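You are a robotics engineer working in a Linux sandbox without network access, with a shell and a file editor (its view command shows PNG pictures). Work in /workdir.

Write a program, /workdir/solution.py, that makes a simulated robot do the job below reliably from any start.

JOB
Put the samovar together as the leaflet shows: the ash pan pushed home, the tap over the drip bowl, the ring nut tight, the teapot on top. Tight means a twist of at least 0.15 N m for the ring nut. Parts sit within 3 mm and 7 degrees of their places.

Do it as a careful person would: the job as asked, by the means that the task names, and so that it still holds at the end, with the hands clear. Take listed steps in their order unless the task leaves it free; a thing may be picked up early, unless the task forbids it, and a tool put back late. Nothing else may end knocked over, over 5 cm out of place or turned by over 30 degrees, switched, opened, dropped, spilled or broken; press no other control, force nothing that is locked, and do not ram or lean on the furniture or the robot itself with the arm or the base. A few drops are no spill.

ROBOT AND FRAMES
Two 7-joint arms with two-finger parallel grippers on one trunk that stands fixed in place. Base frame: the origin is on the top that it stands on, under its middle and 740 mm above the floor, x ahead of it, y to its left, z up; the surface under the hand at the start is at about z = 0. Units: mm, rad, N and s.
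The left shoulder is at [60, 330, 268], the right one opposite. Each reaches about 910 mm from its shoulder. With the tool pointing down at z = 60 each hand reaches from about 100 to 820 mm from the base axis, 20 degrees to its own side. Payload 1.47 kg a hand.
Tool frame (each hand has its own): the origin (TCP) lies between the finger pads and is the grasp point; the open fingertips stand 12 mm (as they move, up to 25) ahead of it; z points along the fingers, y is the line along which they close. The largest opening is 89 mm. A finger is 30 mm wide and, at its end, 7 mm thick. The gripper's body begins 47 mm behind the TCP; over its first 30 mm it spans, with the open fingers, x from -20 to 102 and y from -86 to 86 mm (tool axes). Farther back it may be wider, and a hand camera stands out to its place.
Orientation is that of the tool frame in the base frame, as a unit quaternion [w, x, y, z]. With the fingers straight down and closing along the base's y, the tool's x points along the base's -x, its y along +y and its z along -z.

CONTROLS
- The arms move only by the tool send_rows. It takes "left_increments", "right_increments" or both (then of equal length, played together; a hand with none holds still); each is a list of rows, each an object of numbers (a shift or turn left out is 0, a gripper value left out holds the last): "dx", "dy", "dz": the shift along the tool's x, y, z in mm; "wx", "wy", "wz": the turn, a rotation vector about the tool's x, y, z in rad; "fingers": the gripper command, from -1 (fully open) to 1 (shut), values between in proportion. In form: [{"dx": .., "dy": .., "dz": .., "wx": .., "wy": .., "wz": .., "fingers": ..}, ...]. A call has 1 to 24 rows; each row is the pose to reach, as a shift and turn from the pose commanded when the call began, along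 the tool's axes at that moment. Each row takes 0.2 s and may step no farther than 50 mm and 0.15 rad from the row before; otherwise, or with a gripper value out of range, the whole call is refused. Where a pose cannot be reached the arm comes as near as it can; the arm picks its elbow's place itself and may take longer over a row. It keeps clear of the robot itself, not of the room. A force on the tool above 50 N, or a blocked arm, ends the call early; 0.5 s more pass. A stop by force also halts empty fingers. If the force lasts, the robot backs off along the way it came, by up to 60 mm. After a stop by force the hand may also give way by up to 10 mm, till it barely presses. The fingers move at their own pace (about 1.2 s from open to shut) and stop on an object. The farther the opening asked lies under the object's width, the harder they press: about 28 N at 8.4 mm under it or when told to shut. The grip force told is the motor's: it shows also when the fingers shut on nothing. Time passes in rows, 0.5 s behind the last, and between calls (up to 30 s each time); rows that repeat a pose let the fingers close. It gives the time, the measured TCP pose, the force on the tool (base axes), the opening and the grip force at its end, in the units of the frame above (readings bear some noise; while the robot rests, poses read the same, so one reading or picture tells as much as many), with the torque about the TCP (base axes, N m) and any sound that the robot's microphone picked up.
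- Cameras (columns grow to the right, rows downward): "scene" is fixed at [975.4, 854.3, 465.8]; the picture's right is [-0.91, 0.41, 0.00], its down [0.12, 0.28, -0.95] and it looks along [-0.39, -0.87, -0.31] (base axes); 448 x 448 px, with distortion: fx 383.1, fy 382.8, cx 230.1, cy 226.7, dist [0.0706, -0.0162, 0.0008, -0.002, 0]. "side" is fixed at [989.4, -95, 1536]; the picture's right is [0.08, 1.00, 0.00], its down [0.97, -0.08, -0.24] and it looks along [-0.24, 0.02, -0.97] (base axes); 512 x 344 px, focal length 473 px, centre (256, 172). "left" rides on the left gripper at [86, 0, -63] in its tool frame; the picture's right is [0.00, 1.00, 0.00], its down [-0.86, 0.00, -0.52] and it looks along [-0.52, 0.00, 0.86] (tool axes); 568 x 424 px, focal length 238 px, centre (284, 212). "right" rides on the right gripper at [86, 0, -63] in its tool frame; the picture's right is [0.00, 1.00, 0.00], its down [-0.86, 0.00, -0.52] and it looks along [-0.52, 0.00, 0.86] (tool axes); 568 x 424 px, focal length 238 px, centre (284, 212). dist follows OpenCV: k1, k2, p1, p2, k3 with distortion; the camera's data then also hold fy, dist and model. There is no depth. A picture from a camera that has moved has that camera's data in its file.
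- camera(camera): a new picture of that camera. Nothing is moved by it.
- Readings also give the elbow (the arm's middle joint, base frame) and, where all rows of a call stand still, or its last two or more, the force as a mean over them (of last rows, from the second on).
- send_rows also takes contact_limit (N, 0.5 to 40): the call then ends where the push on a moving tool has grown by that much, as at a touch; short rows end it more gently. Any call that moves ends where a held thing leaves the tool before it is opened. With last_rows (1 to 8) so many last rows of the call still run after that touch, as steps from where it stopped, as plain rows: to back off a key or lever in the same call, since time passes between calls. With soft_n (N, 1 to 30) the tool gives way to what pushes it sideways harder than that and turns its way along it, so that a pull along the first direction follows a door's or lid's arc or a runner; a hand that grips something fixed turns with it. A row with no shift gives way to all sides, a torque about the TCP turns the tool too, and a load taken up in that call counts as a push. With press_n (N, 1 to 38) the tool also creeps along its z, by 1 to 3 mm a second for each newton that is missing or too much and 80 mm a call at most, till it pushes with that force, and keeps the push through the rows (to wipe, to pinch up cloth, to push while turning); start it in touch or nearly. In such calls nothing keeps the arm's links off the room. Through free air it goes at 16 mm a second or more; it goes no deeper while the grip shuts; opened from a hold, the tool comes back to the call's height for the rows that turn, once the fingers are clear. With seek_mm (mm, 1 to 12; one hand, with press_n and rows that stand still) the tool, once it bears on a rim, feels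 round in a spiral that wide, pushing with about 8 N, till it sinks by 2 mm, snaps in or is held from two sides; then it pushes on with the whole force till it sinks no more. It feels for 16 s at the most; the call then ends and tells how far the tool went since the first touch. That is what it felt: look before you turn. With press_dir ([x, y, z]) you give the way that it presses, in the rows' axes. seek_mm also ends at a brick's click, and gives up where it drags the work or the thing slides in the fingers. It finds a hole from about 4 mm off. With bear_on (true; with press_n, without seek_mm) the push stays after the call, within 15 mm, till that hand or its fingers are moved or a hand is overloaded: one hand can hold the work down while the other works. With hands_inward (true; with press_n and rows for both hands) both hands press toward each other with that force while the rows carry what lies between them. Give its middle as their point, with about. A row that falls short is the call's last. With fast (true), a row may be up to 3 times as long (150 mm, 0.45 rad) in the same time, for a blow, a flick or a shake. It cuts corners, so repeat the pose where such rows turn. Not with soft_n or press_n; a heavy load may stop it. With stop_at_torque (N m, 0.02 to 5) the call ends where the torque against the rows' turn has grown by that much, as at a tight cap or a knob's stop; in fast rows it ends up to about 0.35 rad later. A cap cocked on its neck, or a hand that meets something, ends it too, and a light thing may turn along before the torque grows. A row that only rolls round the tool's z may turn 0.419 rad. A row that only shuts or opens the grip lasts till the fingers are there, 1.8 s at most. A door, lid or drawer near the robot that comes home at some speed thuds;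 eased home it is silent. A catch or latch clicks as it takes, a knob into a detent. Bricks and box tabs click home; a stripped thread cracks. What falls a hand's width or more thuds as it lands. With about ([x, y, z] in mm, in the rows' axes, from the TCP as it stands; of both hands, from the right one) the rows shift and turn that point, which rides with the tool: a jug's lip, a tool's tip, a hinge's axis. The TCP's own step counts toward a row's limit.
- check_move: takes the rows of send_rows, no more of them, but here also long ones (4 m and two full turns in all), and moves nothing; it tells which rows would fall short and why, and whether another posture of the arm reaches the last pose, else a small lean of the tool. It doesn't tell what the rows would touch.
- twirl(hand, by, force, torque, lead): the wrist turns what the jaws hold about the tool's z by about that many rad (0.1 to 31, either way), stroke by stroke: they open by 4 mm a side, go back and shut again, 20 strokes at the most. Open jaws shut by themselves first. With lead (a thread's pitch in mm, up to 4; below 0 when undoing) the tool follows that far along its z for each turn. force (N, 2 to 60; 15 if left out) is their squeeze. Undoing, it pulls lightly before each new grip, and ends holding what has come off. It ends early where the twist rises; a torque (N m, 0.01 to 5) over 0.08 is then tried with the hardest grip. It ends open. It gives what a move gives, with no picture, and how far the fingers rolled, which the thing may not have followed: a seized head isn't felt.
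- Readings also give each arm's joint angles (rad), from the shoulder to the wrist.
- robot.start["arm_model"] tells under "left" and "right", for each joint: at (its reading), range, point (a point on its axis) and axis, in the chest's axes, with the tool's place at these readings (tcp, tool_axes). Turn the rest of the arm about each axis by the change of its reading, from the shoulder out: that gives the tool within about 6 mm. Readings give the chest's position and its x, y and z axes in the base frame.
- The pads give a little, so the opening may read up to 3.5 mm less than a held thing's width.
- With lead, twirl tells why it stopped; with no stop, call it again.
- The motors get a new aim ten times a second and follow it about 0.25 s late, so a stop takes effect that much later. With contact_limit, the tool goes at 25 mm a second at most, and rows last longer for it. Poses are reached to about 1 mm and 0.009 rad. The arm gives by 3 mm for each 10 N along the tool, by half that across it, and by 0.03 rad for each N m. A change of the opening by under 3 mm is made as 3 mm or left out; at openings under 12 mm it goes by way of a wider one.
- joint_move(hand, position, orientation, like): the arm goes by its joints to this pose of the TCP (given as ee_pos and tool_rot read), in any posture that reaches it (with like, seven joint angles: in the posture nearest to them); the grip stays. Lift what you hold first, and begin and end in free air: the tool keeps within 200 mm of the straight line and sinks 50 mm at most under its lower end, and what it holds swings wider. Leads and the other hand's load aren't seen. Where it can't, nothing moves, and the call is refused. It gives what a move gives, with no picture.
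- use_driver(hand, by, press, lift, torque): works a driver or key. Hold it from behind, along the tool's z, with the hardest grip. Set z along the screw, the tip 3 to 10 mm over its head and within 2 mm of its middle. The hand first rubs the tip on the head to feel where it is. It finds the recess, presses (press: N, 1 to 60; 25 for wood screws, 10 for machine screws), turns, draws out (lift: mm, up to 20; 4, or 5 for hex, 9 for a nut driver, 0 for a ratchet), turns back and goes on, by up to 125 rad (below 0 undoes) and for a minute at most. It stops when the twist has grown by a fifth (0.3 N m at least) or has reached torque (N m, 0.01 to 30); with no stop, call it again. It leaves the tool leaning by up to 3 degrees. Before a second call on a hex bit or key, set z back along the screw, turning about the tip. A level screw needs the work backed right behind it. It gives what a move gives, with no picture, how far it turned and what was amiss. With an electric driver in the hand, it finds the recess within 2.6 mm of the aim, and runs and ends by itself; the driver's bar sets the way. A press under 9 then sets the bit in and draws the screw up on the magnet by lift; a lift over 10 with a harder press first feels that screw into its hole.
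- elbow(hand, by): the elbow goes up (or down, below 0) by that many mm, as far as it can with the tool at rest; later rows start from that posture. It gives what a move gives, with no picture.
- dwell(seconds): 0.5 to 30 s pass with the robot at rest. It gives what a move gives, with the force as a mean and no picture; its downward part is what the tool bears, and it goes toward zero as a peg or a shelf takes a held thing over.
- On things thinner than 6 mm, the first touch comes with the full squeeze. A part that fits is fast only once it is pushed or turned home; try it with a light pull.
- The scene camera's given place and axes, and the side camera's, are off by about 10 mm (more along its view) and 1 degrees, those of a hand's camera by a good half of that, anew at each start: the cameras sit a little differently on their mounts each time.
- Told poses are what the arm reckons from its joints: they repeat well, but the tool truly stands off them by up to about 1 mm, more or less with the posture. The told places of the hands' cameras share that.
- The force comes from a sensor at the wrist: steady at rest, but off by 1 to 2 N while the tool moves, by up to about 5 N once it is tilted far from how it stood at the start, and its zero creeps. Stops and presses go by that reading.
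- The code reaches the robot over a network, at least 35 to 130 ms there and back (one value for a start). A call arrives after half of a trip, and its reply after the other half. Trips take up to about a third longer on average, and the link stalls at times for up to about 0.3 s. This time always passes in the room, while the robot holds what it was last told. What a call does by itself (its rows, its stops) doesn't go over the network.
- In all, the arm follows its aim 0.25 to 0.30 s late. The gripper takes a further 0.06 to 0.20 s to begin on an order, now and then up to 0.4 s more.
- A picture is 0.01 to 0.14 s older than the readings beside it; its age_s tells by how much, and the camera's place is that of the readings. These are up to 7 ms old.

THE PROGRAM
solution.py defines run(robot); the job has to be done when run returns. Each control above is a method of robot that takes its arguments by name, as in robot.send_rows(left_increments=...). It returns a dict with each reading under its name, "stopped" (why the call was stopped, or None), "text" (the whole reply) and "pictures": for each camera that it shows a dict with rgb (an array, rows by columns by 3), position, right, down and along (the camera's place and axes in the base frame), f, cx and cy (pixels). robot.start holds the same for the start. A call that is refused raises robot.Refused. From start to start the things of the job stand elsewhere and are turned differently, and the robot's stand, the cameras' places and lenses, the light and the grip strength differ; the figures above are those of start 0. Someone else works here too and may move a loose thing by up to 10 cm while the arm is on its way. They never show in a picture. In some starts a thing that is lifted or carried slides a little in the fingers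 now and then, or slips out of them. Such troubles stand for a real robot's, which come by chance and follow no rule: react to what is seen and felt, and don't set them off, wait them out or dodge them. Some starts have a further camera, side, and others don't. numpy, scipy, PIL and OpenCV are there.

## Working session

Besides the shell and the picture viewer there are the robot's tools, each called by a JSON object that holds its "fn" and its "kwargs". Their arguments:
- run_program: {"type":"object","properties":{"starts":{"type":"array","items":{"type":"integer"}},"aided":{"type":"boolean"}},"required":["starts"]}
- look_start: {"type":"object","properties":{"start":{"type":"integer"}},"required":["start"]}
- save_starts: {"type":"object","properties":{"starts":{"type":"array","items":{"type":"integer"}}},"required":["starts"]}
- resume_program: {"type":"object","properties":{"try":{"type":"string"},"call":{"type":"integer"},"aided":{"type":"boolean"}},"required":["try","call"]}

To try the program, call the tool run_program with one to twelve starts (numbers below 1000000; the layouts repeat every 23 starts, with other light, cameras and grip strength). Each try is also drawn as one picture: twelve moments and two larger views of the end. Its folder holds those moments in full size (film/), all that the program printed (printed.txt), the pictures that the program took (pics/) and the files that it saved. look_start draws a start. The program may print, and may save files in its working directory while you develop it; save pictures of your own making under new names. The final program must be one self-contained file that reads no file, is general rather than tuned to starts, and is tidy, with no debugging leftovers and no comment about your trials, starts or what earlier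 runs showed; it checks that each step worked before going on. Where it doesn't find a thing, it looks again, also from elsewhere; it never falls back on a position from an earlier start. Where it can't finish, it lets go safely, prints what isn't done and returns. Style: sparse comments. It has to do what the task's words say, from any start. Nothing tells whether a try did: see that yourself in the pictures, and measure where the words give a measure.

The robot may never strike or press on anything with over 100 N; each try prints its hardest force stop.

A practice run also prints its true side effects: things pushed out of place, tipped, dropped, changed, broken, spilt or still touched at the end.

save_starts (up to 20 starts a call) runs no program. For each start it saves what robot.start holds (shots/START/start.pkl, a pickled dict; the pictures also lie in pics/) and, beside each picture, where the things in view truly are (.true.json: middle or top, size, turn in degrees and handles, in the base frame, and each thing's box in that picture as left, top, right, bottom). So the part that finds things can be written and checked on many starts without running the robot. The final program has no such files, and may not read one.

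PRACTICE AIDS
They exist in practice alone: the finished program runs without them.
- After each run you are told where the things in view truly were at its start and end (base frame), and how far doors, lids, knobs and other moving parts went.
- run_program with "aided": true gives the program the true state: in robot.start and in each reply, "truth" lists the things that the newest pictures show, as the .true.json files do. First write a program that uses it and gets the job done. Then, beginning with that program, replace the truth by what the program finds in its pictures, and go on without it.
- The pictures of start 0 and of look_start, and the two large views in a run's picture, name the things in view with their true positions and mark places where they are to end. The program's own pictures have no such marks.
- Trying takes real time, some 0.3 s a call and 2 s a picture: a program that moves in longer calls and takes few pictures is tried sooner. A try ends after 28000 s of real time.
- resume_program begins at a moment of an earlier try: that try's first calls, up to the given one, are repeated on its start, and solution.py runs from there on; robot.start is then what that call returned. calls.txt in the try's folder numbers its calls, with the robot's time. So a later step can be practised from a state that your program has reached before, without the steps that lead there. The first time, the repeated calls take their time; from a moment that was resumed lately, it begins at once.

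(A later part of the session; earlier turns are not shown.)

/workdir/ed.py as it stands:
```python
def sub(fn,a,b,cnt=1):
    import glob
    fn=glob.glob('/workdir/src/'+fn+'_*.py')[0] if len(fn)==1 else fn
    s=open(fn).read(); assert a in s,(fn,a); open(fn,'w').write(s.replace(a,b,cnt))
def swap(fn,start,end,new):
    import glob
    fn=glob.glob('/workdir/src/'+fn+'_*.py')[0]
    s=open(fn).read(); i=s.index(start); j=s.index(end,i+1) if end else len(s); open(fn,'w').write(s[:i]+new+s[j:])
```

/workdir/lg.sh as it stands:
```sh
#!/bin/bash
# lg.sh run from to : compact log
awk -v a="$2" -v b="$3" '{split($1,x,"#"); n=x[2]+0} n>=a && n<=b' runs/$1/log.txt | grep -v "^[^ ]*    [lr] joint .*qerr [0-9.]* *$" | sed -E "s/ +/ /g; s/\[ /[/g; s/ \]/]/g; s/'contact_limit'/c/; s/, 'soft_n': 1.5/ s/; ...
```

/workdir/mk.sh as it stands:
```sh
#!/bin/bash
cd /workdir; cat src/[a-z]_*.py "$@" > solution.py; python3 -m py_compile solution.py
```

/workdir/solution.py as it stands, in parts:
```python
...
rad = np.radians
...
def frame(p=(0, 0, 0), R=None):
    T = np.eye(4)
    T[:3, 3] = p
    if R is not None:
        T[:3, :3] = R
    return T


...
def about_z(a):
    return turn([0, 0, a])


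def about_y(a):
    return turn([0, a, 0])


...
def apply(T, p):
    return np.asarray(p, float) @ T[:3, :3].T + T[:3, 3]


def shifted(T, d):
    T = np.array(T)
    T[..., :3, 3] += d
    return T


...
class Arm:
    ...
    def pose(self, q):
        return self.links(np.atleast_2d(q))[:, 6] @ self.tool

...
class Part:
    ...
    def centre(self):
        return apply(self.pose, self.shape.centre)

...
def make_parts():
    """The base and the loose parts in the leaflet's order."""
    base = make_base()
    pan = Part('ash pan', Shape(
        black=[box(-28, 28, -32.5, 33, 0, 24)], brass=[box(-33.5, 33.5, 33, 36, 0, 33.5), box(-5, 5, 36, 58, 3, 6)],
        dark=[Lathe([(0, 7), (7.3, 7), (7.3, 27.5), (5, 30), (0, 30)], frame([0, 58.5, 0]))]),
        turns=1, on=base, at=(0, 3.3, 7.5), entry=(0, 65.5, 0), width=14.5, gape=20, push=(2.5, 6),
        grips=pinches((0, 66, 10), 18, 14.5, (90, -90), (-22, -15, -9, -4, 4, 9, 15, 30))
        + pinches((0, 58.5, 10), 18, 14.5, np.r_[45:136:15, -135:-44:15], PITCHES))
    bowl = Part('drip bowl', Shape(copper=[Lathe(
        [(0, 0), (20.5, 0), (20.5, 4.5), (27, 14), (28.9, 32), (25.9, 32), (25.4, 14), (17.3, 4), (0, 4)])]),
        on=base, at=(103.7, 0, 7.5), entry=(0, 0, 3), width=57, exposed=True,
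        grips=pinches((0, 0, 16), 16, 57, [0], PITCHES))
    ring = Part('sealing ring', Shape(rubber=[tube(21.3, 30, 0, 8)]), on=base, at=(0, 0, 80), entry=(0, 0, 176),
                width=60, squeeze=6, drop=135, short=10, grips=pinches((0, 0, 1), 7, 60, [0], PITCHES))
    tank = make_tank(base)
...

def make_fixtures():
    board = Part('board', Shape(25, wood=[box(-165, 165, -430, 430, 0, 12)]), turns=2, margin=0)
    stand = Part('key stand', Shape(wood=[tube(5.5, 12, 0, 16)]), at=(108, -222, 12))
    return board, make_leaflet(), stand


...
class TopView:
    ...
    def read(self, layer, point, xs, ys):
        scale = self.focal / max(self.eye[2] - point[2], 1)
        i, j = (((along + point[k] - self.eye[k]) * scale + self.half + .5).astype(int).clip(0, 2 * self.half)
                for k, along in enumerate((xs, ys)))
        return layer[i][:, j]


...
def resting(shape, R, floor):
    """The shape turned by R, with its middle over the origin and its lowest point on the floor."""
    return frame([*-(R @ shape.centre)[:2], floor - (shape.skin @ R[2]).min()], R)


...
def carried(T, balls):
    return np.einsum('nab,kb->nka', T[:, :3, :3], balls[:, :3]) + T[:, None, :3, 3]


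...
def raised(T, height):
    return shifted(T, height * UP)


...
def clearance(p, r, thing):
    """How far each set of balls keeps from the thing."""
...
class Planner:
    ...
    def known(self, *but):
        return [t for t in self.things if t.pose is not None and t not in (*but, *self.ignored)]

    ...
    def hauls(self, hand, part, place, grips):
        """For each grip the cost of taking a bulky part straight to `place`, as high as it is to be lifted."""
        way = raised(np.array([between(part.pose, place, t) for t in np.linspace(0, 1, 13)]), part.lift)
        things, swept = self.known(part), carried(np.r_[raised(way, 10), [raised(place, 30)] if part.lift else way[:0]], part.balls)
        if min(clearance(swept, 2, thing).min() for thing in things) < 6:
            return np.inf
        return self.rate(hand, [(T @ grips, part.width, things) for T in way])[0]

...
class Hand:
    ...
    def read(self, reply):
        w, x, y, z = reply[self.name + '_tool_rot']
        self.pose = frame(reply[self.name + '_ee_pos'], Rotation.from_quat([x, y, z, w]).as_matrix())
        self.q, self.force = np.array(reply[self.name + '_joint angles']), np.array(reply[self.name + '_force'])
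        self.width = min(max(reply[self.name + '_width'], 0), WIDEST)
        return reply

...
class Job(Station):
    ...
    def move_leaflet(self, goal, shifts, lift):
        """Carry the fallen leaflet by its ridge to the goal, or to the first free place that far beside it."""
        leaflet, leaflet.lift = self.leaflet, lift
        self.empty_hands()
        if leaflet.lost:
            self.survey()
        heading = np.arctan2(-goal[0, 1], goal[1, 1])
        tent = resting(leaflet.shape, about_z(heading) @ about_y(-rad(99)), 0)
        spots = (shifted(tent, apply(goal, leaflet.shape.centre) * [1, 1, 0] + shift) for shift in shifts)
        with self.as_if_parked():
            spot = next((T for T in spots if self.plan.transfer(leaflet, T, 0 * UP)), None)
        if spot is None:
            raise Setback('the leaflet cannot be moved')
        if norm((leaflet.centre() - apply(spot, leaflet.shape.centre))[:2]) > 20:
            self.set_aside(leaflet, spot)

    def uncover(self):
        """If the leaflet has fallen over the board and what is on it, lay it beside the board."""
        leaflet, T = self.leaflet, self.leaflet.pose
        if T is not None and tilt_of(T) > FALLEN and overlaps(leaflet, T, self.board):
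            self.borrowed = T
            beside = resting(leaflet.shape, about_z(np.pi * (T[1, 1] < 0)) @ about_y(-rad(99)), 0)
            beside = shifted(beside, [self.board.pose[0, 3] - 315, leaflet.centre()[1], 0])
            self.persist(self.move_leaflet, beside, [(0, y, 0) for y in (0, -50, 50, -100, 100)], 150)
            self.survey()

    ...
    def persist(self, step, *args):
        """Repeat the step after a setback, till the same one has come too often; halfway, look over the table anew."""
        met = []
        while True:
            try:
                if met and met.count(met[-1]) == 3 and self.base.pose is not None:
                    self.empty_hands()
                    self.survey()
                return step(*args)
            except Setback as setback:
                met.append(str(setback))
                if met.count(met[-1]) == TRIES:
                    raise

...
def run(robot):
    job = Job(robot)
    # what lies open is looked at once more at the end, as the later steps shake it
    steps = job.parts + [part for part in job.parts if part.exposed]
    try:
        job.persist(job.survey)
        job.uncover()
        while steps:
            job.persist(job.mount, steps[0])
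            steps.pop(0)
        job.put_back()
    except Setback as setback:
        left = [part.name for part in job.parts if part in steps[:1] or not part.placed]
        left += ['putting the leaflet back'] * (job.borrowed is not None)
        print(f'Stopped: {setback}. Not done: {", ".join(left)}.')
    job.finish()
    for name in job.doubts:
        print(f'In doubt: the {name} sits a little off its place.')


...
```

```bash
cd /workdir; cat src/b_geo.py; ./lg.sh 030_start8029 95 130 190
```

```text
# ---------------------------------------------------------------- solids

class Solid:
    """A counter-clockwise polygon, swept into a body by a subclass and set at `place` in its part."""

    def __init__(self, polygon, place=None, drawn=True):
        self.a = np.array(polygon, float)
        if np.sum(self.a[:, 0] * np.roll(self.a[:, 1], -1) - self.a[:, 1] * np.roll(self.a[:, 0], -1)) < 0:
            self.a = self.a[::-1]
        self.d = np.roll(self.a, -1, 0) - self.a
        self.length = norm(self.d, axis=1)
        self.normal = unit(self.d[:, ::-1] * [1, -1])
        self.before = np.roll(self.normal, 1, 0)
        self.sharp = (self.normal * self.before).sum(1) < .8
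        self.place = np.eye(4) if place is None else place
        self.back = inv(self.place)
        self.drawn = drawn

    def flat_distance(self, p, sides=slice(None)):
        w = p[:, None] - self.a
        t = np.clip((w * self.d).sum(2) / self.length ** 2, 0, 1)
        gap = norm(w - t[..., None] * self.d, axis=2)[:, sides].min(1)
        crosses = (w[..., 1] >= 0) != (w[..., 1] >= self.d[:, 1])
        left = (self.d[:, 0] * w[..., 1] - self.d[:, 1] * w[..., 0]) * self.d[:, 1] > 0
        return np.where((crosses & left).sum(1) % 2, -gap, gap)


def spread(length, step):
    n = max(1, int(round(length / step)))
    return (np.arange(n) + .5) / n


def within(p, bounds, reach):
    return np.maximum(bounds[0] - p, p - bounds[1]).max(-1) < reach


def ring_points(r, z, angle):
    return np.stack(np.broadcast_arrays(r * np.cos(angle), r * np.sin(angle), z), -1)


class Lathe(Solid):
    """The polygon (radius, height) turned about z."""

    def __init__(self, polygon, place=None, drawn=True):
        super().__init__(polygon, place, drawn)
        r, top = self.a.max(0)
        self.bounds = np.array([[-r, -r, self.a[:, 1].min()], [r, r, top]])

    def distance(self, p):
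        off_axis = (self.a[:, 0] > 0) | (self.d[:, 0] != 0)
        return self.flat_distance(np.c_[np.hypot(p[:, 0], p[:, 1]) + 1e-6, p[:, 2]], off_axis)

    def hits(self, p, ray):
        dz = np.where(abs(self.d[:, 1]) < 1e-3, 1e-3, self.d[:, 1])
        k = self.d[:, 0] / dz
        r, dr = self.a[:, 0] + k * (p[:, 2:] - self.a[:, 1]), k * ray[:, 2:]
        a = (ray[:, :2] ** 2).sum(1)[:, None] - dr ** 2 + 1e-9
        b = (p[:, :2] * ray[:, :2]).sum(1)[:, None] - r * dr
        root = b * b - a * ((p[:, :2] ** 2).sum(1)[:, None] - r * r)
        hit = False
        for sign in (-1, 1):
            t = (-b + sign * np.sqrt(abs(root))) / a
            along = (p[:, 2:] + t * ray[:, 2:] - self.a[:, 1]) / dz
            hit = hit | (root > 0) & (t > 0) & (t < 1) & (along >= 0) & (along <= 1)
        return hit.any(1)

    def outline(self, eye, step):
        """Points, tangents, outward normals and silhouette flags of the edges seen from the eye."""
        reach, toward = np.hypot(eye[0], eye[1]) + 1e-6, np.arctan2(eye[1], eye[0])
        for (r, z), d, n, m, sharp, size in zip(self.a, self.d, self.normal, self.before, self.sharp, self.length):
            if r > 0:
                angle = 2 * np.pi * spread(2 * np.pi * r, step)
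                out = reach * np.cos(angle - toward) - r
                rim = (n[0] * out + n[1] * (eye[2] - z) > 0) != (m[0] * out + m[1] * (eye[2] - z) > 0)
                angle, rim = angle[rim | sharp], rim[rim | sharp]
                yield (ring_points(r, z, angle), ring_points(1, 0, angle + np.pi / 2),
                       ring_points(*unit(n + m), angle), rim)
            if n[0] > .05 and size > step / 2 and abs(cos := (r - n[1] * (eye[2] - z) / n[0]) / reach) < 1:
                t = spread(size, step)
                for angle in toward + np.arccos(cos) * np.array([[-1], [1]]) * np.ones(len(t)):
                    yield (ring_points(r + t * d[0], z + t * d[1], angle), ring_points(*d / size, angle),
                           ring_points(*n, angle), t > 0)

    def surface(self, step):
        for (r, z), d, n, size in zip(self.a, self.d, self.normal, self.length):
            for t in spread(size, step) if r > 0 or d[0] else ():
                angle = 2 * np.pi * spread(2 * np.pi * (r + t * d[0]), step)
                yield ring_points(r + t * d[0], z + t * d[1], angle), ring_points(*n, angle)


class Prism(Solid):
    """The polygon (x, y) drawn up from z = low to z = high."""

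    def __init__(self, polygon, low, high, place=None, drawn=True):
        super().__init__(polygon, place, drawn)
        self.low, self.high = low, high
        self.bounds = np.array([[*self.a.min(0), low], [*self.a.max(0), high]])

    def distance(self, p):
        d = np.c_[self.flat_distance(p[:, :2]), np.maximum(self.low - p[:, 2], p[:, 2] - self.high)]
        return norm(np.maximum(d, 0), axis=1) + np.minimum(d.max(1), 0)

    def hits(self, p, ray):
        n = np.r_[np.c_[self.normal, 0 * self.length], [UP, -UP]]
        room = np.r_[(self.normal * self.a).sum(1), self.high, -self.low] - p @ n.T
        rate = ray @ n.T + 1e-9
        t = room / rate
        return np.where(rate < 0, t, 0).max(1) < np.minimum(np.where(rate > 0, t, 1).min(1), 1)

    def outline(self, eye, step):
        for a, d, n, m, sharp, size in zip(self.a, self.d, self.normal, self.before, self.sharp, self.length):
            faces = n @ (eye[:2] - a) > 0
            t = spread(size, step)[:, None]
            for z, up in ((self.low, -1), (self.high, 1)) if size > step / 2 else ():
                yield (np.c_[a + t * d, z + 0 * t], np.r_[d / size, 0] + 0 * t, np.r_[n, up] * .7 + 0 * t,
                       np.full(len(t), faces != (up * (eye[2] - z) > 0)))
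            rim = faces != (m @ (eye[:2] - a) > 0)
            if (sharp or rim) and self.high - self.low > step / 2:
                t = spread(self.high - self.low, step)[:, None]
                yield (np.c_[a + 0 * t, self.low + t * (self.high - self.low)], UP + 0 * t,
                       np.r_[unit(n + m), 0] + 0 * t, np.full(len(t), rim))

    def surface(self, step):
        for a, d, n, size in zip(self.a, self.d, self.normal, self.length):
            t = spread(size, step)[:, None]
            for z in self.low + (self.high - self.low) * spread(self.high - self.low, step):
                yield np.c_[a + t * d, z + 0 * t], np.r_[n, 0] + 0 * t
        low, span = self.a.min(0), np.ptp(self.a, axis=0)
        grid = np.stack(np.meshgrid(spread(span[0], step), spread(span[1], step)), -1).reshape(-1, 2) * span + low
        grid = grid[self.flat_distance(grid) < 0]
        for z, up in ((self.low, -UP), (self.high, UP)):
            yield np.c_[grid, np.full(len(grid), z)], np.tile(up, (len(grid), 1))


def box(x0, x1, y0, y1, z0, z1, drawn=True):
    return Prism([(x0, y0), (x1, y0), (x1, y1), (x0, y1)], z0, z1, drawn=drawn)


def tube(inner, outer, low, high, x=0, y=0, drawn=True):
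    return Lathe([(inner, low), (outer, low), (outer, high), (inner, high)], frame([x, y, 0]), drawn)


def rod(a, b, r0, r1=None, drawn=True):
    """A round bar; only its long sides count as edges."""
    d = np.subtract(b, a, dtype=float)
    place = frame(a, Rotation.align_vectors([d], [UP])[0].as_matrix())
    bar = Lathe([(0, 0), (r0, 0), (r1 or r0, norm(d)), (0, norm(d))], place, drawn)
    bar.sharp[:] = False
    return bar


class Shape:
    """Solids in one frame, each with the name of its material."""

    def __init__(self, step=5, **by_material):
        self.solids = [s for group in by_material.values() for s in group]
        skin = [(apply(s.place, p), n @ s.place[:3, :3].T, np.full(len(p), name))
                for name, group in by_material.items() for s in group for p, n in s.surface(step)]
        self.skin, self.facing, self.material = map(np.concatenate, zip(*skin))
        self.bounds = np.array([self.skin.min(0) - 3, self.skin.max(0) + 3])
        self.centre = self.bounds.mean(0)
        self.radius = norm(self.skin - self.centre, axis=1).max() + 3

    def distance(self, p, reach):
        """The signed distance of each point, or its reach where it lies farther off."""
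        found = np.array(reach, float)
        for s in self.solids:
            q = apply(s.back, p)
            near = within(q, s.bounds, found.clip(0))
            if near.any():
                found[near] = np.minimum(found[near], s.distance(q[near]))
        return found

    def hides(self, p, eye):
        hidden = np.zeros(len(p), bool)
        ray = eye - p
        t = np.clip(((self.centre - p) * ray).sum(1) / (ray * ray).sum(1), 0, 1)
        near = norm(p + t[:, None] * ray - self.centre, axis=1) < self.radius
        for s in self.solids if near.any() else ():
            q = apply(s.back, p[near])
            hidden[near] |= s.hits(q, apply(s.back, eye) - q)
        return hidden

    def outline(self, eye, step):
        """The edge points that the shape itself doesn't hide, with tangents and weights."""
        found = [(apply(s.place, p), t @ s.place[:3, :3].T, n @ s.place[:3, :3].T, rim)
                 for s in self.solids if s.drawn for p, t, n, rim in s.outline(apply(s.back, eye), step)]
        p, t, n, rim = map(np.concatenate, zip(*found))
        seen = ~self.hides(p + .4 * n, eye)
        return p[seen], t[seen], np.where(rim[seen], 1, .6)
184s#95 found board [629.5 -26.3 -0.] yaw 0 tilt 0 
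184s#95 found leaflet [447.2 -286.4 93.8] yaw 1 tilt 99 err [-0.8 0.1 -2.3] tilt 98.8/99 yaw 0.7
184s#95 found base [600.3 -24.9 12.] yaw -0 tilt 0 err [-0.5 0. 0.] tilt 0.0/0 yaw -0.1
184s#95 found ash pan [701.9 110.5 12.] yaw 96 tilt 0 err [-0.7 -1.2 0.] tilt 0.0/0 yaw -0.3
184s#95 found drip bowl [809.4 70.3 47.7] yaw 109 tilt 173 err [3.2 -2.4 8.8] tilt 173.4/27
184s#95 found sealing ring [473.9 9.3 12.] yaw -0 tilt 0 err [-1.1 -0.7 0.] tilt 0.0/0
184s#95 found tank [591.3 -234.3 12.] yaw 23 tilt 0 err [0.5 -0.4 0.] tilt 0.0/0 yaw -0.3
184s#95 found tap key [771.3 -57. 12.] yaw 130 tilt 0 err [0.3 0. 0.] tilt 0.0/0 yaw -1.2
184s#95 found tank lid [539.7 328.4 12.] yaw -0 tilt 0 err [-0.3 -1.6 0.] tilt 0.0/0 yaw -0.2
184s#95 found ring nut [694.2 -344.7 12.] yaw -0 tilt 0 err [0.2 0.3 0.] tilt 0.0/0
184s#95 found crown [646.5 -555.3 0.] yaw -0 tilt 0 err [-0.5 -0.3 0.] tilt 0.0/0
184s#95 found teapot [529.3 158.6 12.] yaw 0 tilt 0 err [-0.7 -2.4 0.] tilt 0.0/0 yaw 0.0
184s#95 found infuser [668.9 299.8 12.] yaw 0 tilt 0 err [-0.1 -1.2 0.] tilt 0.0/0
184s#95 found teapot lid [800.1 291.4 10.5] yaw 0 tilt 29 err [-0.4 -2.2 1.3] tilt 29.1/27
184s#95 mount ash pan 
184s#95 take ash pan 
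216s#96 inspect ash pan left 
222s#100 settle ash pan [53, 54] m=0.68 [702.1 110.2 12.] err [-0.5 -1.4 0.] tilt 0.0/0 yaw -0.5
230s#103 l [0 0 0] at [631.1 103.8 117.5] F [-0.2 0.4 0.] w 34.6 0.0 
230s#104 settle ash pan [53, 54, 55] m=0.66 [702.1 110. 12.] err [-0.5 -1.6 0.] tilt 0.0/0 yaw -0.4
230s#104 fit ash pan [55] m=0.77 [701.4 109.3 10.9] err [-1.1 -2.2 -0.9] tilt 0.6/0 yaw -0.7
230s#104 grasp ash pan left 
233s#105 l [-0. 0.6 34.8] {c: 8} at [633. 103.9 82.9] F [0.1 0.2 0.2] w 34.6 0.0 
235s#106 l [-0.2 -0.6 35.] {c: 6} at [635.9 103.8 48.4] F [-0.1 0.6 0.7] w 34.6 0.1 
237s#107 l [0 0 0] at [635.8 103.6 48.2] F [0.2 0.4 0.6] w 15.5 26.9 
239s#108 l [-1. 0. -15.] at [635.6 103.5 63.2] F [0. 0.3 -0.4] w 15.5 26.3 
240s#109 l [-3. 0.1 -44.9] at [635.6 103.8 108.3] F [-0.1 0.4 -0.7] w 15.5 27.4 
240s#110 held ash pan 56 [700.8 109.1 71.8] err [-0.6 -2.4 0.1] tilt 0.8/0 yaw -0.2 
240s#110 insert left 
253s#114 l [0.3 0.3 0.4] {c: 8} at [600.6 132.1 77.2] F [0.2 0.4 -0.3] w 15.5 27.1 
253s#115 held ash pan 57 [599.3 66.7 41.1] err [-1.6 0.2 2.3] tilt 1.0/3 yaw -1.9 
253s#115 sight m=0.51 [-1.5 -0.9 -0.] yaw -0.1 err [-2.1 -1. -0.] tilt 0.0/0 yaw -0.1
256s#116 l [-14. -0.9 15.8] {c: 8} at [599.5 116.7 62.4] F [-0.2 0.2 -0.4] w 15.5 26.8 
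256s#117 held ash pan 58 [599.6 52.3 26.5] err [-1.6 1.5 2.] tilt 1.8/2 yaw -1.8 
256s#117 sight m=0.49 [-1.6 -1.1 0.] yaw -0.0 err [-2.1 -1.1 -0.] tilt 0.0/0 yaw -0.1
256s#117 feed left 
258s#118 l [-4.9 -0.3 6.5] {c: 5} at [599.6 111.3 56.4] F [0.3 0.5 -0.3] w 15.5 26.9 
261s#119 l [-11.9 0. 1.5] {c: 2.5 s} at [599.8 99.3 56.4] F [0. 0.7 -0.4] w 15.5 26.9 
264s#120 l [-59.7 0.2 9.3] {c: 6 s} at [600. 44.5 55.6] F [0.2 1.2 0.6] w 15.5 26.7 STOP8 Fnged by as much as was a 
265s#121 l [7.9 -0. -1.] {c: 8} at [600.1 52.8 55.6] F [0.9 0.1 0.8] w 15.5 26.8 
265s#122 held ash pan 59 [599.4 -8.4 11.5] err [-1.6 1.2 -5.2] tilt 12.7/0 yaw -0.0 
265s#122 sight m=0.42 [-0.3 -1.9 0.1] yaw 0.2 err [-0.5 -1.7 0.1] tilt 0.0/0 yaw 0.1
269s#123 l [2.2 2.4 3.1] {c: 5} at [602.2 54.8 54.1] F [0. 0.9 -0.1] w 15.5 27.1 STOP4 Fnged by as much as was a 
271s#124 l [-11.5 0.1 3.4] {c: 2.5 s} at [601.7 48.2 54.1] F [0.1 1.5 1.] w 15.5 26.8 STOP6 Fnged by as much as was a 
272s#125 l [7.7 -0.1 -2.2] {c: 8} at [601.7 56.5 54.] F [-0.1 0.6 0.7] w 15.5 27.3 
272s#126 held ash pan 60 [600.6 -11.4 20.7] err [-0.2 1.2 -0.3] tilt 0.4/1 yaw 0.8 
272s#126 sight m=0.43 [-0.4 -1.5 0.1] yaw 0.3 err [-0.5 -1.2 0.1] tilt 0.0/0 yaw 0.3
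275s#127 l [-0.8 -2.8 -1.4] {c: 5} at [598.8 55.7 55.7] F [0.2 0.7 -0.3] w 15.5 27.3 
277s#128 l [-11.5 -0. 3.4] {c: 2.5 s} at [598.7 47.9 55.1] F [0.3 1.9 -0.2] w 15.5 26.8 STOP9 Fnged by as much as was a 
278s#129 l [7.7 0. -2.3] {c: 8} at [598.9 56.5 55.2] F [0.1 0.2 0.1] w 15.5 27.0 
278s#130 held ash pan 61 [598.8 -11.8 22.4] err [-0.4 0.9 0.3] tilt 0.7/1 yaw 0.1 
278s#130 sight m=0.49 [-0.3 -1.2 0.2] yaw 0.3 err [-0.4 -1. 0.2] tilt 0.0/0 yaw 0.2
```

```bash
cd /workdir; grep -l Traceback runs/0[12]*/log.txt runs/030*/log.txt | tail; grep -h REFUSED runs/02[0-2]*/log.txt runs/030*/log.txt | cut -c1-200 | tail -5; python3 - <<'EOF'
from ed import *
sub('c',"width=14.5, gape=20, push=(2.5, 6),\n","width=14.5, gape=20, push=(2.5, 6), short=6,\n")
sub('f','''        things, swept = self.known(part), carried(np.r_[raised(way, 10), [raised(place, 30)] if part.lift else way[:0]], part.balls)
        if min(clearance(swept, 2, thing).min() for thing in things) < 6:
''','''        passed, things = [*raised(way, 10), *[raised(place, 30)] * bool(part.lift)], self.known(part)
        if min(clearance(carried(np.array(passed), part.balls), 2, thing).min() for thing in things) < 6:
''')
sub('c','''def make_fixtures():''','''def tent(leaflet, heading):
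    """The leaflet lying on the edges of both panels, with its middle over the origin."""
    return resting(leaflet.shape, about_z(heading) @ about_y(-rad(99)), 0)


def make_fixtures():''')
sub('i','''        heading = np.arctan2(-goal[0, 1], goal[1, 1])
        tent = resting(leaflet.shape, about_z(heading) @ about_y(-rad(99)), 0)
        spots = (shifted(tent, apply(goal, leaflet.shape.centre) * [1, 1, 0] + shift) for shift in shifts)
''','''        stance = tent(leaflet, np.arctan2(-goal[0, 1], goal[1, 1]))
        spots = (shifted(stance, apply(goal, leaflet.shape.centre) * [1, 1, 0] + shift) for shift in shifts)
''')
sub('i','''            beside = resting(leaflet.shape, about_z(np.pi * (T[1, 1] < 0)) @ about_y(-rad(99)), 0)
            beside = shifted(beside, [self.board.pose[0, 3] - 315, leaflet.centre()[1], 0])
''','''            beside = shifted(tent(leaflet, np.pi * (T[1, 1] < 0)), [self.board.pose[0, 3] - 315, leaflet.centre()[1], 0])
''')
sub('i','"""Carry the fallen leaflet by its ridge to the goal, or to the first free place that far beside it."""','"""Carry the fallen leaflet to the first free place that lies one of the shifts beside the goal."""')
EOF
./mk.sh; awk 'length>120{print FILENAME": "FNR": "length}' solution.py; python3 -c "import pyflakes" ; python3 - <<'EOF'
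import ast,re,collections
src=open('/workdir/solution.py').read(); tree=ast.parse(src)
names=collections.Counter(re.findall(r'[A-Za-z_]\w*',src))
for n in ast.walk(tree):
    if isinstance(n,(ast.FunctionDef,ast.ClassDef)) and names[n.name]<2: print('unused def',n.name)
    if isinstance(n,ast.Name) and isinstance(n.ctx,ast.Store) and names[n.id]<2: print('unused name',n.id)
    if isinstance(n,ast.Attribute) and isinstance(n.ctx,ast.Store) and len(re.findall(r'\.'+n.attr+r'\b',src))<2: print('unused attr',n.attr)
    if isinstance(n,(ast.Import,ast.ImportFrom)):
        for a in n.names:
            if names[a.asname or a.name]<2: print('unused import',a.name)
for f in ast.walk(tree):
    if isinstance(f,ast.FunctionDef):
        loads={n.id for n in ast.walk(f) if isinstance(n,ast.Name) and isinstance(n.ctx,ast.Load)}
        for a in f.args.args:
            if a.arg not in loads and a.arg!='self': print('unused arg',f.name,a.arg)
        for n in ast.walk(f):
            if isinstance(n,ast.Name) and isinstance(n.ctx,ast.Store) and n.id not in loads and n.id!='_': print('unused local',f.name,n.id)
EOF
grep -n "#" solution.py | grep -v "# ------"
```

```text
runs/024_start7016/log.txt
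runs/024_start7018/log.txt
runs/024_start7019/log.txt
runs/024_start7022/log.txt
runs/025_start7019/log.txt
379s#183   REFUSED joint_move it found no way there; nothing moved {'hand': 'right', 'position': [494.37421264530934, -129.3473487816084, 440.0002479470554], 'orientation': [0.08190968661532397, 0.890
345s#193   REFUSED joint_move it found no way there; nothing moved {'hand': 'left', 'position': [649.5117750574184, -121.74915261594145, 238.7447233982444], 'orientation': [0.17751715039059454, 0.6876
151s#81   REFUSED joint_move it found no way there; nothing moved {'hand': 'left', 'position': [498.8812613663331, -18.08023991594723, 76.9983103559004], 'orientation': [0.024506343227007496, 0.706132
871s#435   REFUSED joint_move it found no way there; nothing moved {'hand': 'right', 'position': [698.5508136667497, -21.730050393692636, 238.05040405891032], 'orientation': [-0.16806539834060258, 0.6
1170s#569   REFUSED joint_move it found no way there; nothing moved {'hand': 'left', 'position': [526.3929179075237, 160.49664466908865, 200.0274067205907], 'orientation': [0.006775049660234578, 0.965
solution.py: 2118: 121
unused attr force
96:# link, place on the upstretched arm (x, z from the shoulder), radius
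462:        # a loop handle wants the whole pad, and the camera a view of the pot
632:# usual tones and their scatter
1239:# edges of one open finger in the tool frame: from, to, samples, dark side
1467:# camera place (y toward the hand's own side), heading and pitch
1500:    # moving
1547:    # seeing
1598:    # finding
1716:    # taking
1785:    # putting
1887:    # checking
2007:    # making way
2128:    # the steps
2202:    # what lies open is looked at once more at the end, as the later steps shake itTraceback (most recent call last):
  File "<string>", line 1, in <module>
    import pyflakes
ModuleNotFoundError: No module named 'pyflakes'
```

```bash
cd /workdir; for r in 024_start7016 024_start7018 024_start7019 024_start7022 025_start7019; do echo == $r; grep -A30 Traceback runs/$r/log.txt | grep -vE "^\s+\^+$" | grep -B4 -E "Error|Exception" | cut -c1-160; done; grep -n "\.force" solution.py
```

```text
== 024_start7016
    try: _tumble(job,part,rng)
         ~~~~~~~^^^^^^^^^^^^^^
  File "solution.py", line 2265, in _tumble
    if not found and job.plan.transfer(part,T,0*UP,takes): found=T
ValueError: The truth value of an array with more than one element is ambiguous. Use a.any() or a.all()
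== 024_start7018
    try: _tumble(job,part,rng)
         ~~~~~~~^^^^^^^^^^^^^^
  File "solution.py", line 2265, in _tumble
    if not found and job.plan.transfer(part,T,0*UP,takes): found=T
ValueError: The truth value of an array with more than one element is ambiguous. Use a.any() or a.all()
== 024_start7019
    try: _tumble(job,part,rng)
         ~~~~~~~^^^^^^^^^^^^^^
  File "solution.py", line 2265, in _tumble
    if not found and job.plan.transfer(part,T,0*UP,takes): found=T
ValueError: The truth value of an array with more than one element is ambiguous. Use a.any() or a.all()
== 024_start7022
    try: _tumble(job,part,rng)
         ~~~~~~~^^^^^^^^^^^^^^
  File "solution.py", line 2265, in _tumble
    if not found and job.plan.transfer(part,T,0*UP,takes): found=T
ValueError: The truth value of an array with more than one element is ambiguous. Use a.any() or a.all()
== 025_start7019
1327:        self.q, self.force = np.array(reply[self.name + '_joint angles']), np.array(reply[self.name + '_force'])
```

```bash
cd /workdir; python3 - <<'EOF'
from ed import *
sub('g',"self.q, self.force = np.array(reply[self.name + '_joint angles']), np.array(reply[self.name + '_force'])","self.q = np.array(reply[self.name + '_joint angles'])")
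sub('i','''            beside = shifted(tent(leaflet, np.pi * (T[1, 1] < 0)), [self.board.pose[0, 3] - 315, leaflet.centre()[1], 0])
''','''            beside = frame([self.board.pose[0, 3] - 315, leaflet.centre()[1], 0]) @ tent(leaflet, np.pi * (T[1, 1] < 0))
''')
sub('i','''    except Setback as setback:
        left = [''','''    except (Setback, robot.Refused) as trouble:
        left = [''')
sub('i',"print(f'Stopped: {setback}.","print(f'Stopped: {trouble}.")
EOF
./mk.sh; awk 'length>120{print FILENAME": "FNR": "length}' solution.py; grep -n "open(\|pickle\|truth" solution.py; tail -22 solution.py; export OMP_NUM_THREADS=1; python3 - <<'EOF'
exec(open('/workdir/solution.py').read())
b,l,s=make_fixtures(); print(tent(l,0).round(2))
EOF
```

```text
            with suppress(Setback):
                self.park(hand)


def run(robot):
    job = Job(robot)
    # what lies open is looked at once more at the end, as the later steps shake it
    steps = job.parts + [part for part in job.parts if part.exposed]
    try:
        job.persist(job.survey)
        job.uncover()
        while steps:
            job.persist(job.mount, steps[0])
            steps.pop(0)
        job.put_back()
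    except (Setback, robot.Refused) as trouble:
        left = [part.name for part in job.parts if part in steps[:1] or not part.placed]
        left += ['putting the leaflet back'] * (job.borrowed is not None)
        print(f'Stopped: {trouble}. Not done: {", ".join(left)}.')
    job.finish()
    for name in job.doubts:
        print(f'In doubt: the {name} sits a little off its place.')
[[ -0.16   0.    -0.99 130.28]
 [  0.     1.     0.    -0.  ]
 [  0.99   0.    -0.16  97.35]
 [  0.     0.     0.     1.  ]]
```

{"fn": "run_program", "kwargs": {"starts": [9016,9017,9018,9019,9020,9021,9022,9023]}}

```text
start 9016: the program ran to its end; ended at 847 s after 428 calls; force stops 0; side effects: none; picture: runs/031_start9016/film.png
truly, at the start (base frame, mm): samovar base middle [592.0, -75.0, 140.0], turned 90.0 degrees; ash pan middle [595.0, 86.0, 29.0], turned 90.0 degrees; drip bowl middle [730.0, 218.0, 28.0], turned -70.0 degrees; sealing ring middle [747.0, -180.0, 16.0], turned 61.0 degrees; samovar tank middle [513.0, -290.0, 71.0], turned 90.0 degrees; tap key middle [705.0, -465.0, 38.0], turned -162.0 degrees; tank lid middle [433.0, 291.0, 27.0], turned 81.0 degrees; samovar crown middle [511.0, -458.0, 32.0], turned 16.0 degrees; small teapot middle [432.0, 124.0, 45.0], turned -89.0 degrees; tea infuser middle [735.0, 129.0, 35.0], turned 125.0 degrees; teapot lid middle [621.0, 184.0, 34.0], turned -75.0 degrees; ring nut middle [756.0, -412.0, 18.0], turned -93.0 degrees; samovar leaflet middle [284.0, -315.0, 133.0], turned 95.0 degrees; turkish delight box middle [286.0, 210.0, 11.0], turned -174.0 degrees; dried mint box middle [280.0, 310.0, 9.0], turned 175.0 degrees; fruit leather pack middle [155.0, 230.0, 9.0], turned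 172.0 degrees
truly, at the end (base frame, mm): samovar base middle [593.0, -75.0, 140.0], turned 90.0 degrees; ash pan middle [550.0, -56.0, 37.0], turned 90.0 degrees; drip bowl middle [655.0, -76.0, 36.0], turned -100.0 degrees; sealing ring middle [550.0, -75.0, 96.0], turned 75.0 degrees; samovar tank middle [572.0, -75.0, 159.0], turned 90.0 degrees; tap key middle [650.0, -74.0, 149.0], turned -91.0 degrees; tank lid middle [550.0, -76.0, 227.0], turned -90.0 degrees; samovar crown middle [551.0, -75.0, 272.0], turned 58.0 degrees; small teapot middle [551.0, -75.0, 317.0], turned 87.0 degrees; tea infuser middle [550.0, -75.0, 337.0], turned 92.0 degrees; teapot lid middle [551.0, -75.0, 375.0], turned -92.0 degrees; ring nut middle [550.0, -75.0, 243.0], turned -70.0 degrees

start 9017: the program ran to its end; ended at 930 s after 489 calls; force stops 0; side effects: none; picture: runs/031_start9017/film.png
truly, at the start (base frame, mm): samovar base middle [593.0, -125.0, 140.0], turned 90.0 degrees; ash pan middle [727.0, 179.0, 29.0], turned -56.0 degrees; drip bowl middle [757.0, -173.0, 24.0], turned -94.0 degrees; sealing ring middle [690.0, -260.0, 16.0], turned 90.0 degrees; samovar tank middle [513.0, -340.0, 71.0], turned 90.0 degrees; tap key middle [662.0, -328.0, 38.0], turned 8.0 degrees; tank lid middle [453.0, 240.0, 27.0], turned -147.0 degrees; samovar crown middle [488.0, -528.0, 32.0], turned 24.0 degrees; small teapot middle [429.0, -27.0, 45.0], turned -93.0 degrees; tea infuser middle [580.0, 34.0, 35.0], turned 3.0 degrees; teapot lid middle [661.0, 1.0, 34.0], turned -17.0 degrees; ring nut middle [663.0, -490.0, 21.0], turned -52.0 degrees; samovar leaflet middle [259.0, -346.0, 133.0], turned 85.0 degrees; turkish delight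 box middle [286.0, 160.0, 11.0], turned -174.0 degrees; samovar board middle [580.0, -125.0, 14.0], turned 90.0 degrees; dried mint box middle [280.0, 260.0, 9.0], turned 175.0 degrees
truly, at the end (base frame, mm): samovar base middle [592.0, -124.0, 140.0], turned 91.0 degrees; ash pan middle [551.0, -105.0, 37.0], turned 91.0 degrees; drip bowl middle [654.0, -123.0, 36.0], turned -4.0 degrees; sealing ring middle [550.0, -125.0, 96.0], turned 77.0 degrees; samovar tank middle [571.0, -124.0, 159.0], turned 91.0 degrees; tap key middle [649.0, -124.0, 149.0], turned 91.0 degrees; tank lid middle [549.0, -125.0, 227.0], turned -89.0 degrees; samovar crown middle [550.0, -124.0, 272.0], turned 69.0 degrees; small teapot middle [551.0, -123.0, 317.0], turned 90.0 degrees; tea infuser middle [551.0, -123.0, 337.0], turned -14.0 degrees; teapot lid middle [550.0, -123.0, 375.0], turned 13.0 degrees; ring nut middle [549.0, -124.0, 243.0], turned -9.0 degrees

start 9018: the program ran to its end; ended at 1020 s after 504 calls; force stops 0; side effects: none; picture: runs/031_start9018/film.png
truly, at the start (base frame, mm): samovar base middle [643.0, -25.0, 140.0], turned 90.0 degrees; ash pan middle [686.0, 109.0, 29.0], turned -174.0 degrees; drip bowl middle [808.0, 73.0, 23.0], turned 170.0 degrees; sealing ring middle [475.0, 10.0, 16.0], turned -103.0 degrees; samovar tank middle [612.0, -226.0, 71.0], turned 113.0 degrees; tap key middle [771.0, -57.0, 38.0], turned 41.0 degrees; tank lid middle [540.0, 330.0, 27.0], turned 90.0 degrees; samovar crown middle [647.0, -555.0, 20.0], turned 109.0 degrees; small teapot middle [530.0, 161.0, 45.0], turned 90.0 degrees; tea infuser middle [669.0, 301.0, 35.0], turned -65.0 degrees; teapot lid middle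 [812.0, 293.0, 28.0], turned -62.0 degrees; ring nut middle [694.0, -345.0, 21.0], turned -95.0 degrees; samovar leaflet middle [556.0, -287.0, 108.0], turned 139.0 degrees; turkish delight box middle [336.0, 260.0, 11.0], turned -174.0 degrees; fruit leather pack middle [205.0, 280.0, 9.0], turned 172.0 degrees; dried mint box middle [330.0, 360.0, 9.0], turned 175.0 degrees
truly, at the end (base frame, mm): samovar base middle [643.0, -25.0, 140.0], turned 90.0 degrees; ash pan middle [600.0, -6.0, 37.0], turned 90.0 degrees; drip bowl middle [704.0, -25.0, 36.0], turned 80.0 degrees; sealing ring middle [600.0, -25.0, 96.0], turned -108.0 degrees; samovar tank middle [623.0, -25.0, 159.0], turned 91.0 degrees; tap key middle [700.0, -24.0, 149.0], turned 91.0 degrees; tank lid middle [600.0, -26.0, 227.0], turned -90.0 degrees; samovar crown middle [601.0, -25.0, 272.0], turned 167.0 degrees; small teapot middle [602.0, -22.0, 317.0], turned 91.0 degrees; tea infuser middle [601.0, -24.0, 337.0], turned -154.0 degrees; teapot lid middle [601.0, -23.0, 375.0], turned -89.0 degrees; ring nut middle [600.0, -25.0, 243.0], turned -63.0 degrees

start 9019: the program ran to its end; ended at 894 s after 448 calls; force stops 0; side effects: none; picture: runs/031_start9019/film.png
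truly, at the start (base frame, mm): samovar base middle [594.0, -135.0, 140.0], turned 90.0 degrees; ash pan middle [605.0, 6.0, 29.0], turned 104.0 degrees; drip bowl middle [738.0, 43.0, 28.0], turned 66.0 degrees; sealing ring middle [671.0, -268.0, 16.0], turned 11.0 degrees; samovar tank middle [514.0, -350.0, 71.0], turned 90.0 degrees; tap key middle [726.0, -115.0, 38.0], turned -66.0 degrees; tank lid middle [489.0, 268.0, 27.0], turned 69.0 degrees; samovar crown middle [535.0, -603.0, 20.0], turned -71.0 degrees; small teapot middle [482.0, 51.0, 45.0], turned 90.0 degrees; tea infuser middle [653.0, 202.0, 35.0], turned 6.0 degrees; teapot lid middle [761.0, 208.0, 28.0], turned 161.0 degrees; ring nut middle [741.0, -421.0, 21.0], turned 66.0 degrees; samovar leaflet middle [255.0, -368.0, 133.0], turned 95.0 degrees; turkish delight box middle [286.0, 160.0, 11.0], turned -174.0 degrees; samovar board middle [582.0, -135.0, 14.0], turned 90.0 degrees; dried mint box middle [280.0, 260.0, 9.0], turned 175.0 degrees
truly, at the end (base frame, mm): samovar base middle [595.0, -135.0, 140.0], turned 90.0 degrees; ash pan middle [553.0, -115.0, 37.0], turned 90.0 degrees; drip bowl middle [656.0, -135.0, 36.0], turned 172.0 degrees; sealing ring middle [552.0, -135.0, 96.0], turned 14.0 degrees; samovar tank middle [575.0, -135.0, 159.0], turned 90.0 degrees; tap key middle [652.0, -135.0, 149.0], turned -94.0 degrees; tank lid middle [552.0, -135.0, 227.0], turned -89.0 degrees; samovar crown middle [553.0, -135.0, 272.0], turned 19.0 degrees; small teapot middle [553.0, -132.0, 317.0], turned 90.0 degrees; tea infuser middle [554.0, -133.0, 337.0], turned 52.0 degrees; teapot lid middle [555.0, -134.0, 375.0], turned 119.0 degrees; ring nut middle [552.0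, -135.0, 243.0], turned 114.0 degrees; samovar leaflet middle [255.0, -368.0, 133.0], turned 95.0 degrees

start 9020: the program ran to its end; ended at 963 s after 485 calls; force stops 0; side effects: none; picture: runs/031_start9020/film.png
truly, at the start (base frame, mm): samovar base middle [542.0, -75.0, 140.0], turned 90.0 degrees; ash pan middle [535.0, 139.0, 29.0], turned -89.0 degrees; drip bowl middle [376.0, -15.0, 28.0], turned 86.0 degrees; sealing ring middle [681.0, -307.0, 16.0], turned 29.0 degrees; samovar tank middle [463.0, -290.0, 71.0], turned 90.0 degrees; tap key middle [688.0, -36.0, 38.0], turned -59.0 degrees; tank lid middle [416.0, 309.0, 27.0], turned -33.0 degrees; samovar crown middle [459.0, -503.0, 32.0], turned 62.0 degrees; small teapot middle [430.0, 111.0, 45.0], turned 90.0 degrees; tea infuser middle [602.0, 312.0, 35.0], turned 163.0 degrees; teapot lid middle [686.0, 176.0, 34.0], turned 117.0 degrees; ring nut middle [647.0, -423.0, 21.0], turned 168.0 degrees; turkish delight box middle [236.0, 210.0, 11.0], turned -174.0 degrees; dried mint box middle [230.0, 310.0, 9.0], turned 175.0 degrees; samovar leaflet middle [235.0, -323.0, 133.0], turned 87.0 degrees; samovar board middle [530.0, -75.0, 14.0], turned 90.0 degrees
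truly, at the end (base frame, mm): samovar base middle [542.0, -75.0, 140.0], turned 90.0 degrees; ash pan middle [499.0, -55.0, 37.0], turned 90.0 degrees; drip bowl middle [604.0, -74.0, 36.0], turned -137.0 degrees; sealing ring middle [501.0, -75.0, 96.0], turned -152.0 degrees; samovar tank middle [523.0, -75.0, 159.0], turned 90.0 degrees; tap key middle [600.0, -75.0, 149.0], turned -94.0 degrees; tank lid middle [500.0, -74.0, 227.0], turned -89.0 degrees; samovar crown middle [500.0, -74.0, 272.0], turned 112.0 degrees; small teapot middle [501.0, -74.0, 317.0], turned 90.0 degrees; tea infuser middle [500.0, -74.0, 337.0], turned 151.0 degrees; teapot lid middle [500.0, -74.0, 375.0], turned 88.0 degrees; ring nut middle [500.0, -75.0, 243.0], turned -146.0 degrees
truly, parts that move: big cooker oven dial turns from 0 (shut) to 260 (open) degrees: 0 at the start, 0 to 0 on the way, 0 at the end

start 9021: the program ran to its end; ended at 870 s after 441 calls; force stops 0; side effects: none; picture: runs/031_start9021/film.png
truly, at the start (base frame, mm): samovar base middle [592.0, 175.0, 140.0], turned 90.0 degrees; ash pan middle [610.0, 336.0, 29.0], turned -29.0 degrees; drip bowl middle [756.0, 251.0, 24.0], turned -7.0 degrees; sealing ring middle [741.0, -77.0, 16.0], turned 58.0 degrees; samovar tank middle [513.0, -40.0, 71.0], turned 90.0 degrees; tap key middle [664.0, -15.0, 38.0], turned -176.0 degrees; tank lid middle [455.0, 545.0, 27.0], turned -77.0 degrees; samovar crown middle [519.0, -223.0, 32.0], turned 58.0 degrees; small teapot middle [480.0, 361.0, 45.0], turned 90.0 degrees; tea infuser middle [728.0, 455.0, 35.0], turned 27.0 degrees; teapot lid middle [716.0, 571.0, 34.0], turned -30.0 degrees; ring nut middle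 [700.0, -215.0, 21.0], turned 136.0 degrees; samovar leaflet middle [236.0, -51.0, 133.0], turned 98.0 degrees; samovar board middle [580.0, 175.0, 14.0], turned 90.0 degrees; turkish delight box middle [286.0, 460.0, 11.0], turned -174.0 degrees; dried mint box middle [280.0, 560.0, 9.0], turned 175.0 degrees
truly, at the end (base frame, mm): samovar base middle [592.0, 176.0, 140.0], turned 91.0 degrees; ash pan middle [549.0, 195.0, 37.0], turned 91.0 degrees; drip bowl middle [654.0, 177.0, 36.0], turned -97.0 degrees; sealing ring middle [549.0, 175.0, 96.0], turned 102.0 degrees; samovar tank middle [572.0, 176.0, 159.0], turned 90.0 degrees; tap key middle [649.0, 176.0, 149.0], turned -89.0 degrees; tank lid middle [549.0, 176.0, 227.0], turned -91.0 degrees; samovar crown middle [550.0, 175.0, 272.0], turned 87.0 degrees; small teapot middle [551.0, 178.0, 317.0], turned 89.0 degrees; tea infuser middle [551.0, 177.0, 337.0], turned -1.0 degrees; teapot lid middle [552.0, 177.0, 375.0], turned -61.0 degrees; ring nut middle [549.0, 176.0, 243.0], turned 148.0 degrees
truly, parts that move: big cooker oven dial turns from 0 (shut) to 260 (open) degrees: 0 at the start, 0 to 0 on the way, 0 at the end

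start 9022: the program ran to its end; ended at 993 s after 507 calls; force stops 0; side effects: none; picture: runs/031_start9022/film.png
truly, at the start (base frame, mm): samovar base middle [593.0, -118.0, 140.0], turned 90.0 degrees; ash pan middle [726.0, 198.0, 29.0], turned -88.0 degrees; drip bowl middle [655.0, 27.0, 28.0], turned 113.0 degrees; sealing ring middle [738.0, -178.0, 16.0], turned -179.0 degrees; samovar tank middle [513.0, -333.0, 71.0], turned 90.0 degrees; tap key middle [633.0, -415.0, 38.0], turned -154.0 degrees; tank lid middle [493.0, 266.0, 27.0], turned -56.0 degrees; samovar crown middle [596.0, -523.0, 32.0], turned -76.0 degrees; small teapot middle [423.0, 40.0, 45.0], turned 163.0 degrees; tea infuser middle [568.0, 112.0, 35.0], turned 1.0 degrees; teapot lid middle [663.0, 294.0, 34.0], turned -1.0 degrees; ring nut middle [757.0, -465.0, 18.0], turned 103.0 degrees; turkish delight box middle [286.0, 160.0, 11.0], turned -174.0 degrees; dried mint box middle [280.0, 260.0, 9.0], turned 175.0 degrees; samovar leaflet middle [226.0, -349.0, 133.0], turned 91.0 degrees; fruit leather pack middle [155.0, 180.0, 9.0], turned 172.0 degrees
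truly, at the end (base frame, mm): samovar base middle [593.0, -119.0, 140.0], turned 89.0 degrees; ash pan middle [552.0, -99.0, 37.0], turned 89.0 degrees; drip bowl middle [655.0, -119.0, 36.0], turned -110.0 degrees; sealing ring middle [550.0, -119.0, 96.0], turned 174.0 degrees; samovar tank middle [574.0, -119.0, 159.0], turned 89.0 degrees; tap key middle [651.0, -120.0, 149.0], turned -95.0 degrees; tank lid middle [551.0, -118.0, 227.0], turned -90.0 degrees; samovar crown middle [551.0, -118.0, 272.0], turned -31.0 degrees; small teapot middle [552.0, -116.0, 317.0], turned 89.0 degrees; tea infuser middle [552.0, -117.0, 337.0], turned -15.0 degrees; teapot lid middle [551.0, -118.0, 375.0], turned -121.0 degrees; ring nut middle [551.0, -118.0, 243.0], turned 148.0 degrees

start 9023: the program ran to its end; ended at 874 s after 438 calls; force stops 0; side effects: none; picture: runs/031_start9023/film.png
truly, at the start (base frame, mm): samovar base middle [593.0, -125.0, 140.0], turned 90.0 degrees; ash pan middle [595.0, 37.0, 29.0], turned 90.0 degrees; drip bowl middle [755.0, 29.0, 24.0], turned -117.0 degrees; sealing ring middle [749.0, -219.0, 15.0], turned 51.0 degrees; samovar tank middle [513.0, -340.0, 71.0], turned 90.0 degrees; tap key middle [468.0, -188.0, 38.0], turned -144.0 degrees; tank lid middle [546.0, 274.0, 27.0], turned -159.0 degrees; samovar crown middle [479.0, -527.0, 32.0], turned 30.0 degrees; small teapot middle [480.0, 61.0, 45.0], turned 90.0 degrees; tea infuser middle [707.0, 135.0, 35.0], turned 18.0 degrees; teapot lid middle [676.0, 292.0, 34.0], turned -163.0 degrees; ring nut middle [686.0, -469.0, 21.0], turned 176.0 degrees; samovar leaflet middle [253.0, -379.0, 133.0], turned 80.0 degrees; turkish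 delight box middle [286.0, 160.0, 11.0], turned -174.0 degrees; dried mint box middle [280.0, 260.0, 9.0], turned 175.0 degrees; fruit leather pack middle [155.0, 180.0, 9.0], turned 172.0 degrees
truly, at the end (base frame, mm): samovar base middle [593.0, -125.0, 140.0], turned 90.0 degrees; ash pan middle [552.0, -105.0, 37.0], turned 90.0 degrees; drip bowl middle [654.0, -125.0, 36.0], turned 148.0 degrees; sealing ring middle [550.0, -126.0, 96.0], turned 51.0 degrees; samovar tank middle [573.0, -125.0, 159.0], turned 90.0 degrees; tap key middle [650.0, -125.0, 149.0], turned -89.0 degrees; tank lid middle [551.0, -125.0, 227.0], turned 91.0 degrees; samovar crown middle [550.0, -124.0, 272.0], turned 71.0 degrees; small teapot middle [550.0, -122.0, 317.0], turned 90.0 degrees; tea infuser middle [550.0, -122.0, 337.0], turned 48.0 degrees; teapot lid middle [550.0, -122.0, 375.0], turned 78.0 degrees; ring nut middle [550.0, -125.0, 243.0], turned -136.0 degrees; samovar leaflet middle [253.0, -379.0, 133.0], turned 80.0 degrees
truly, parts that move: big cooker oven dial turns from 0 (shut) to 260 (open) degrees: 0 at the start, 0 to 0 on the way, 0 at the end
```

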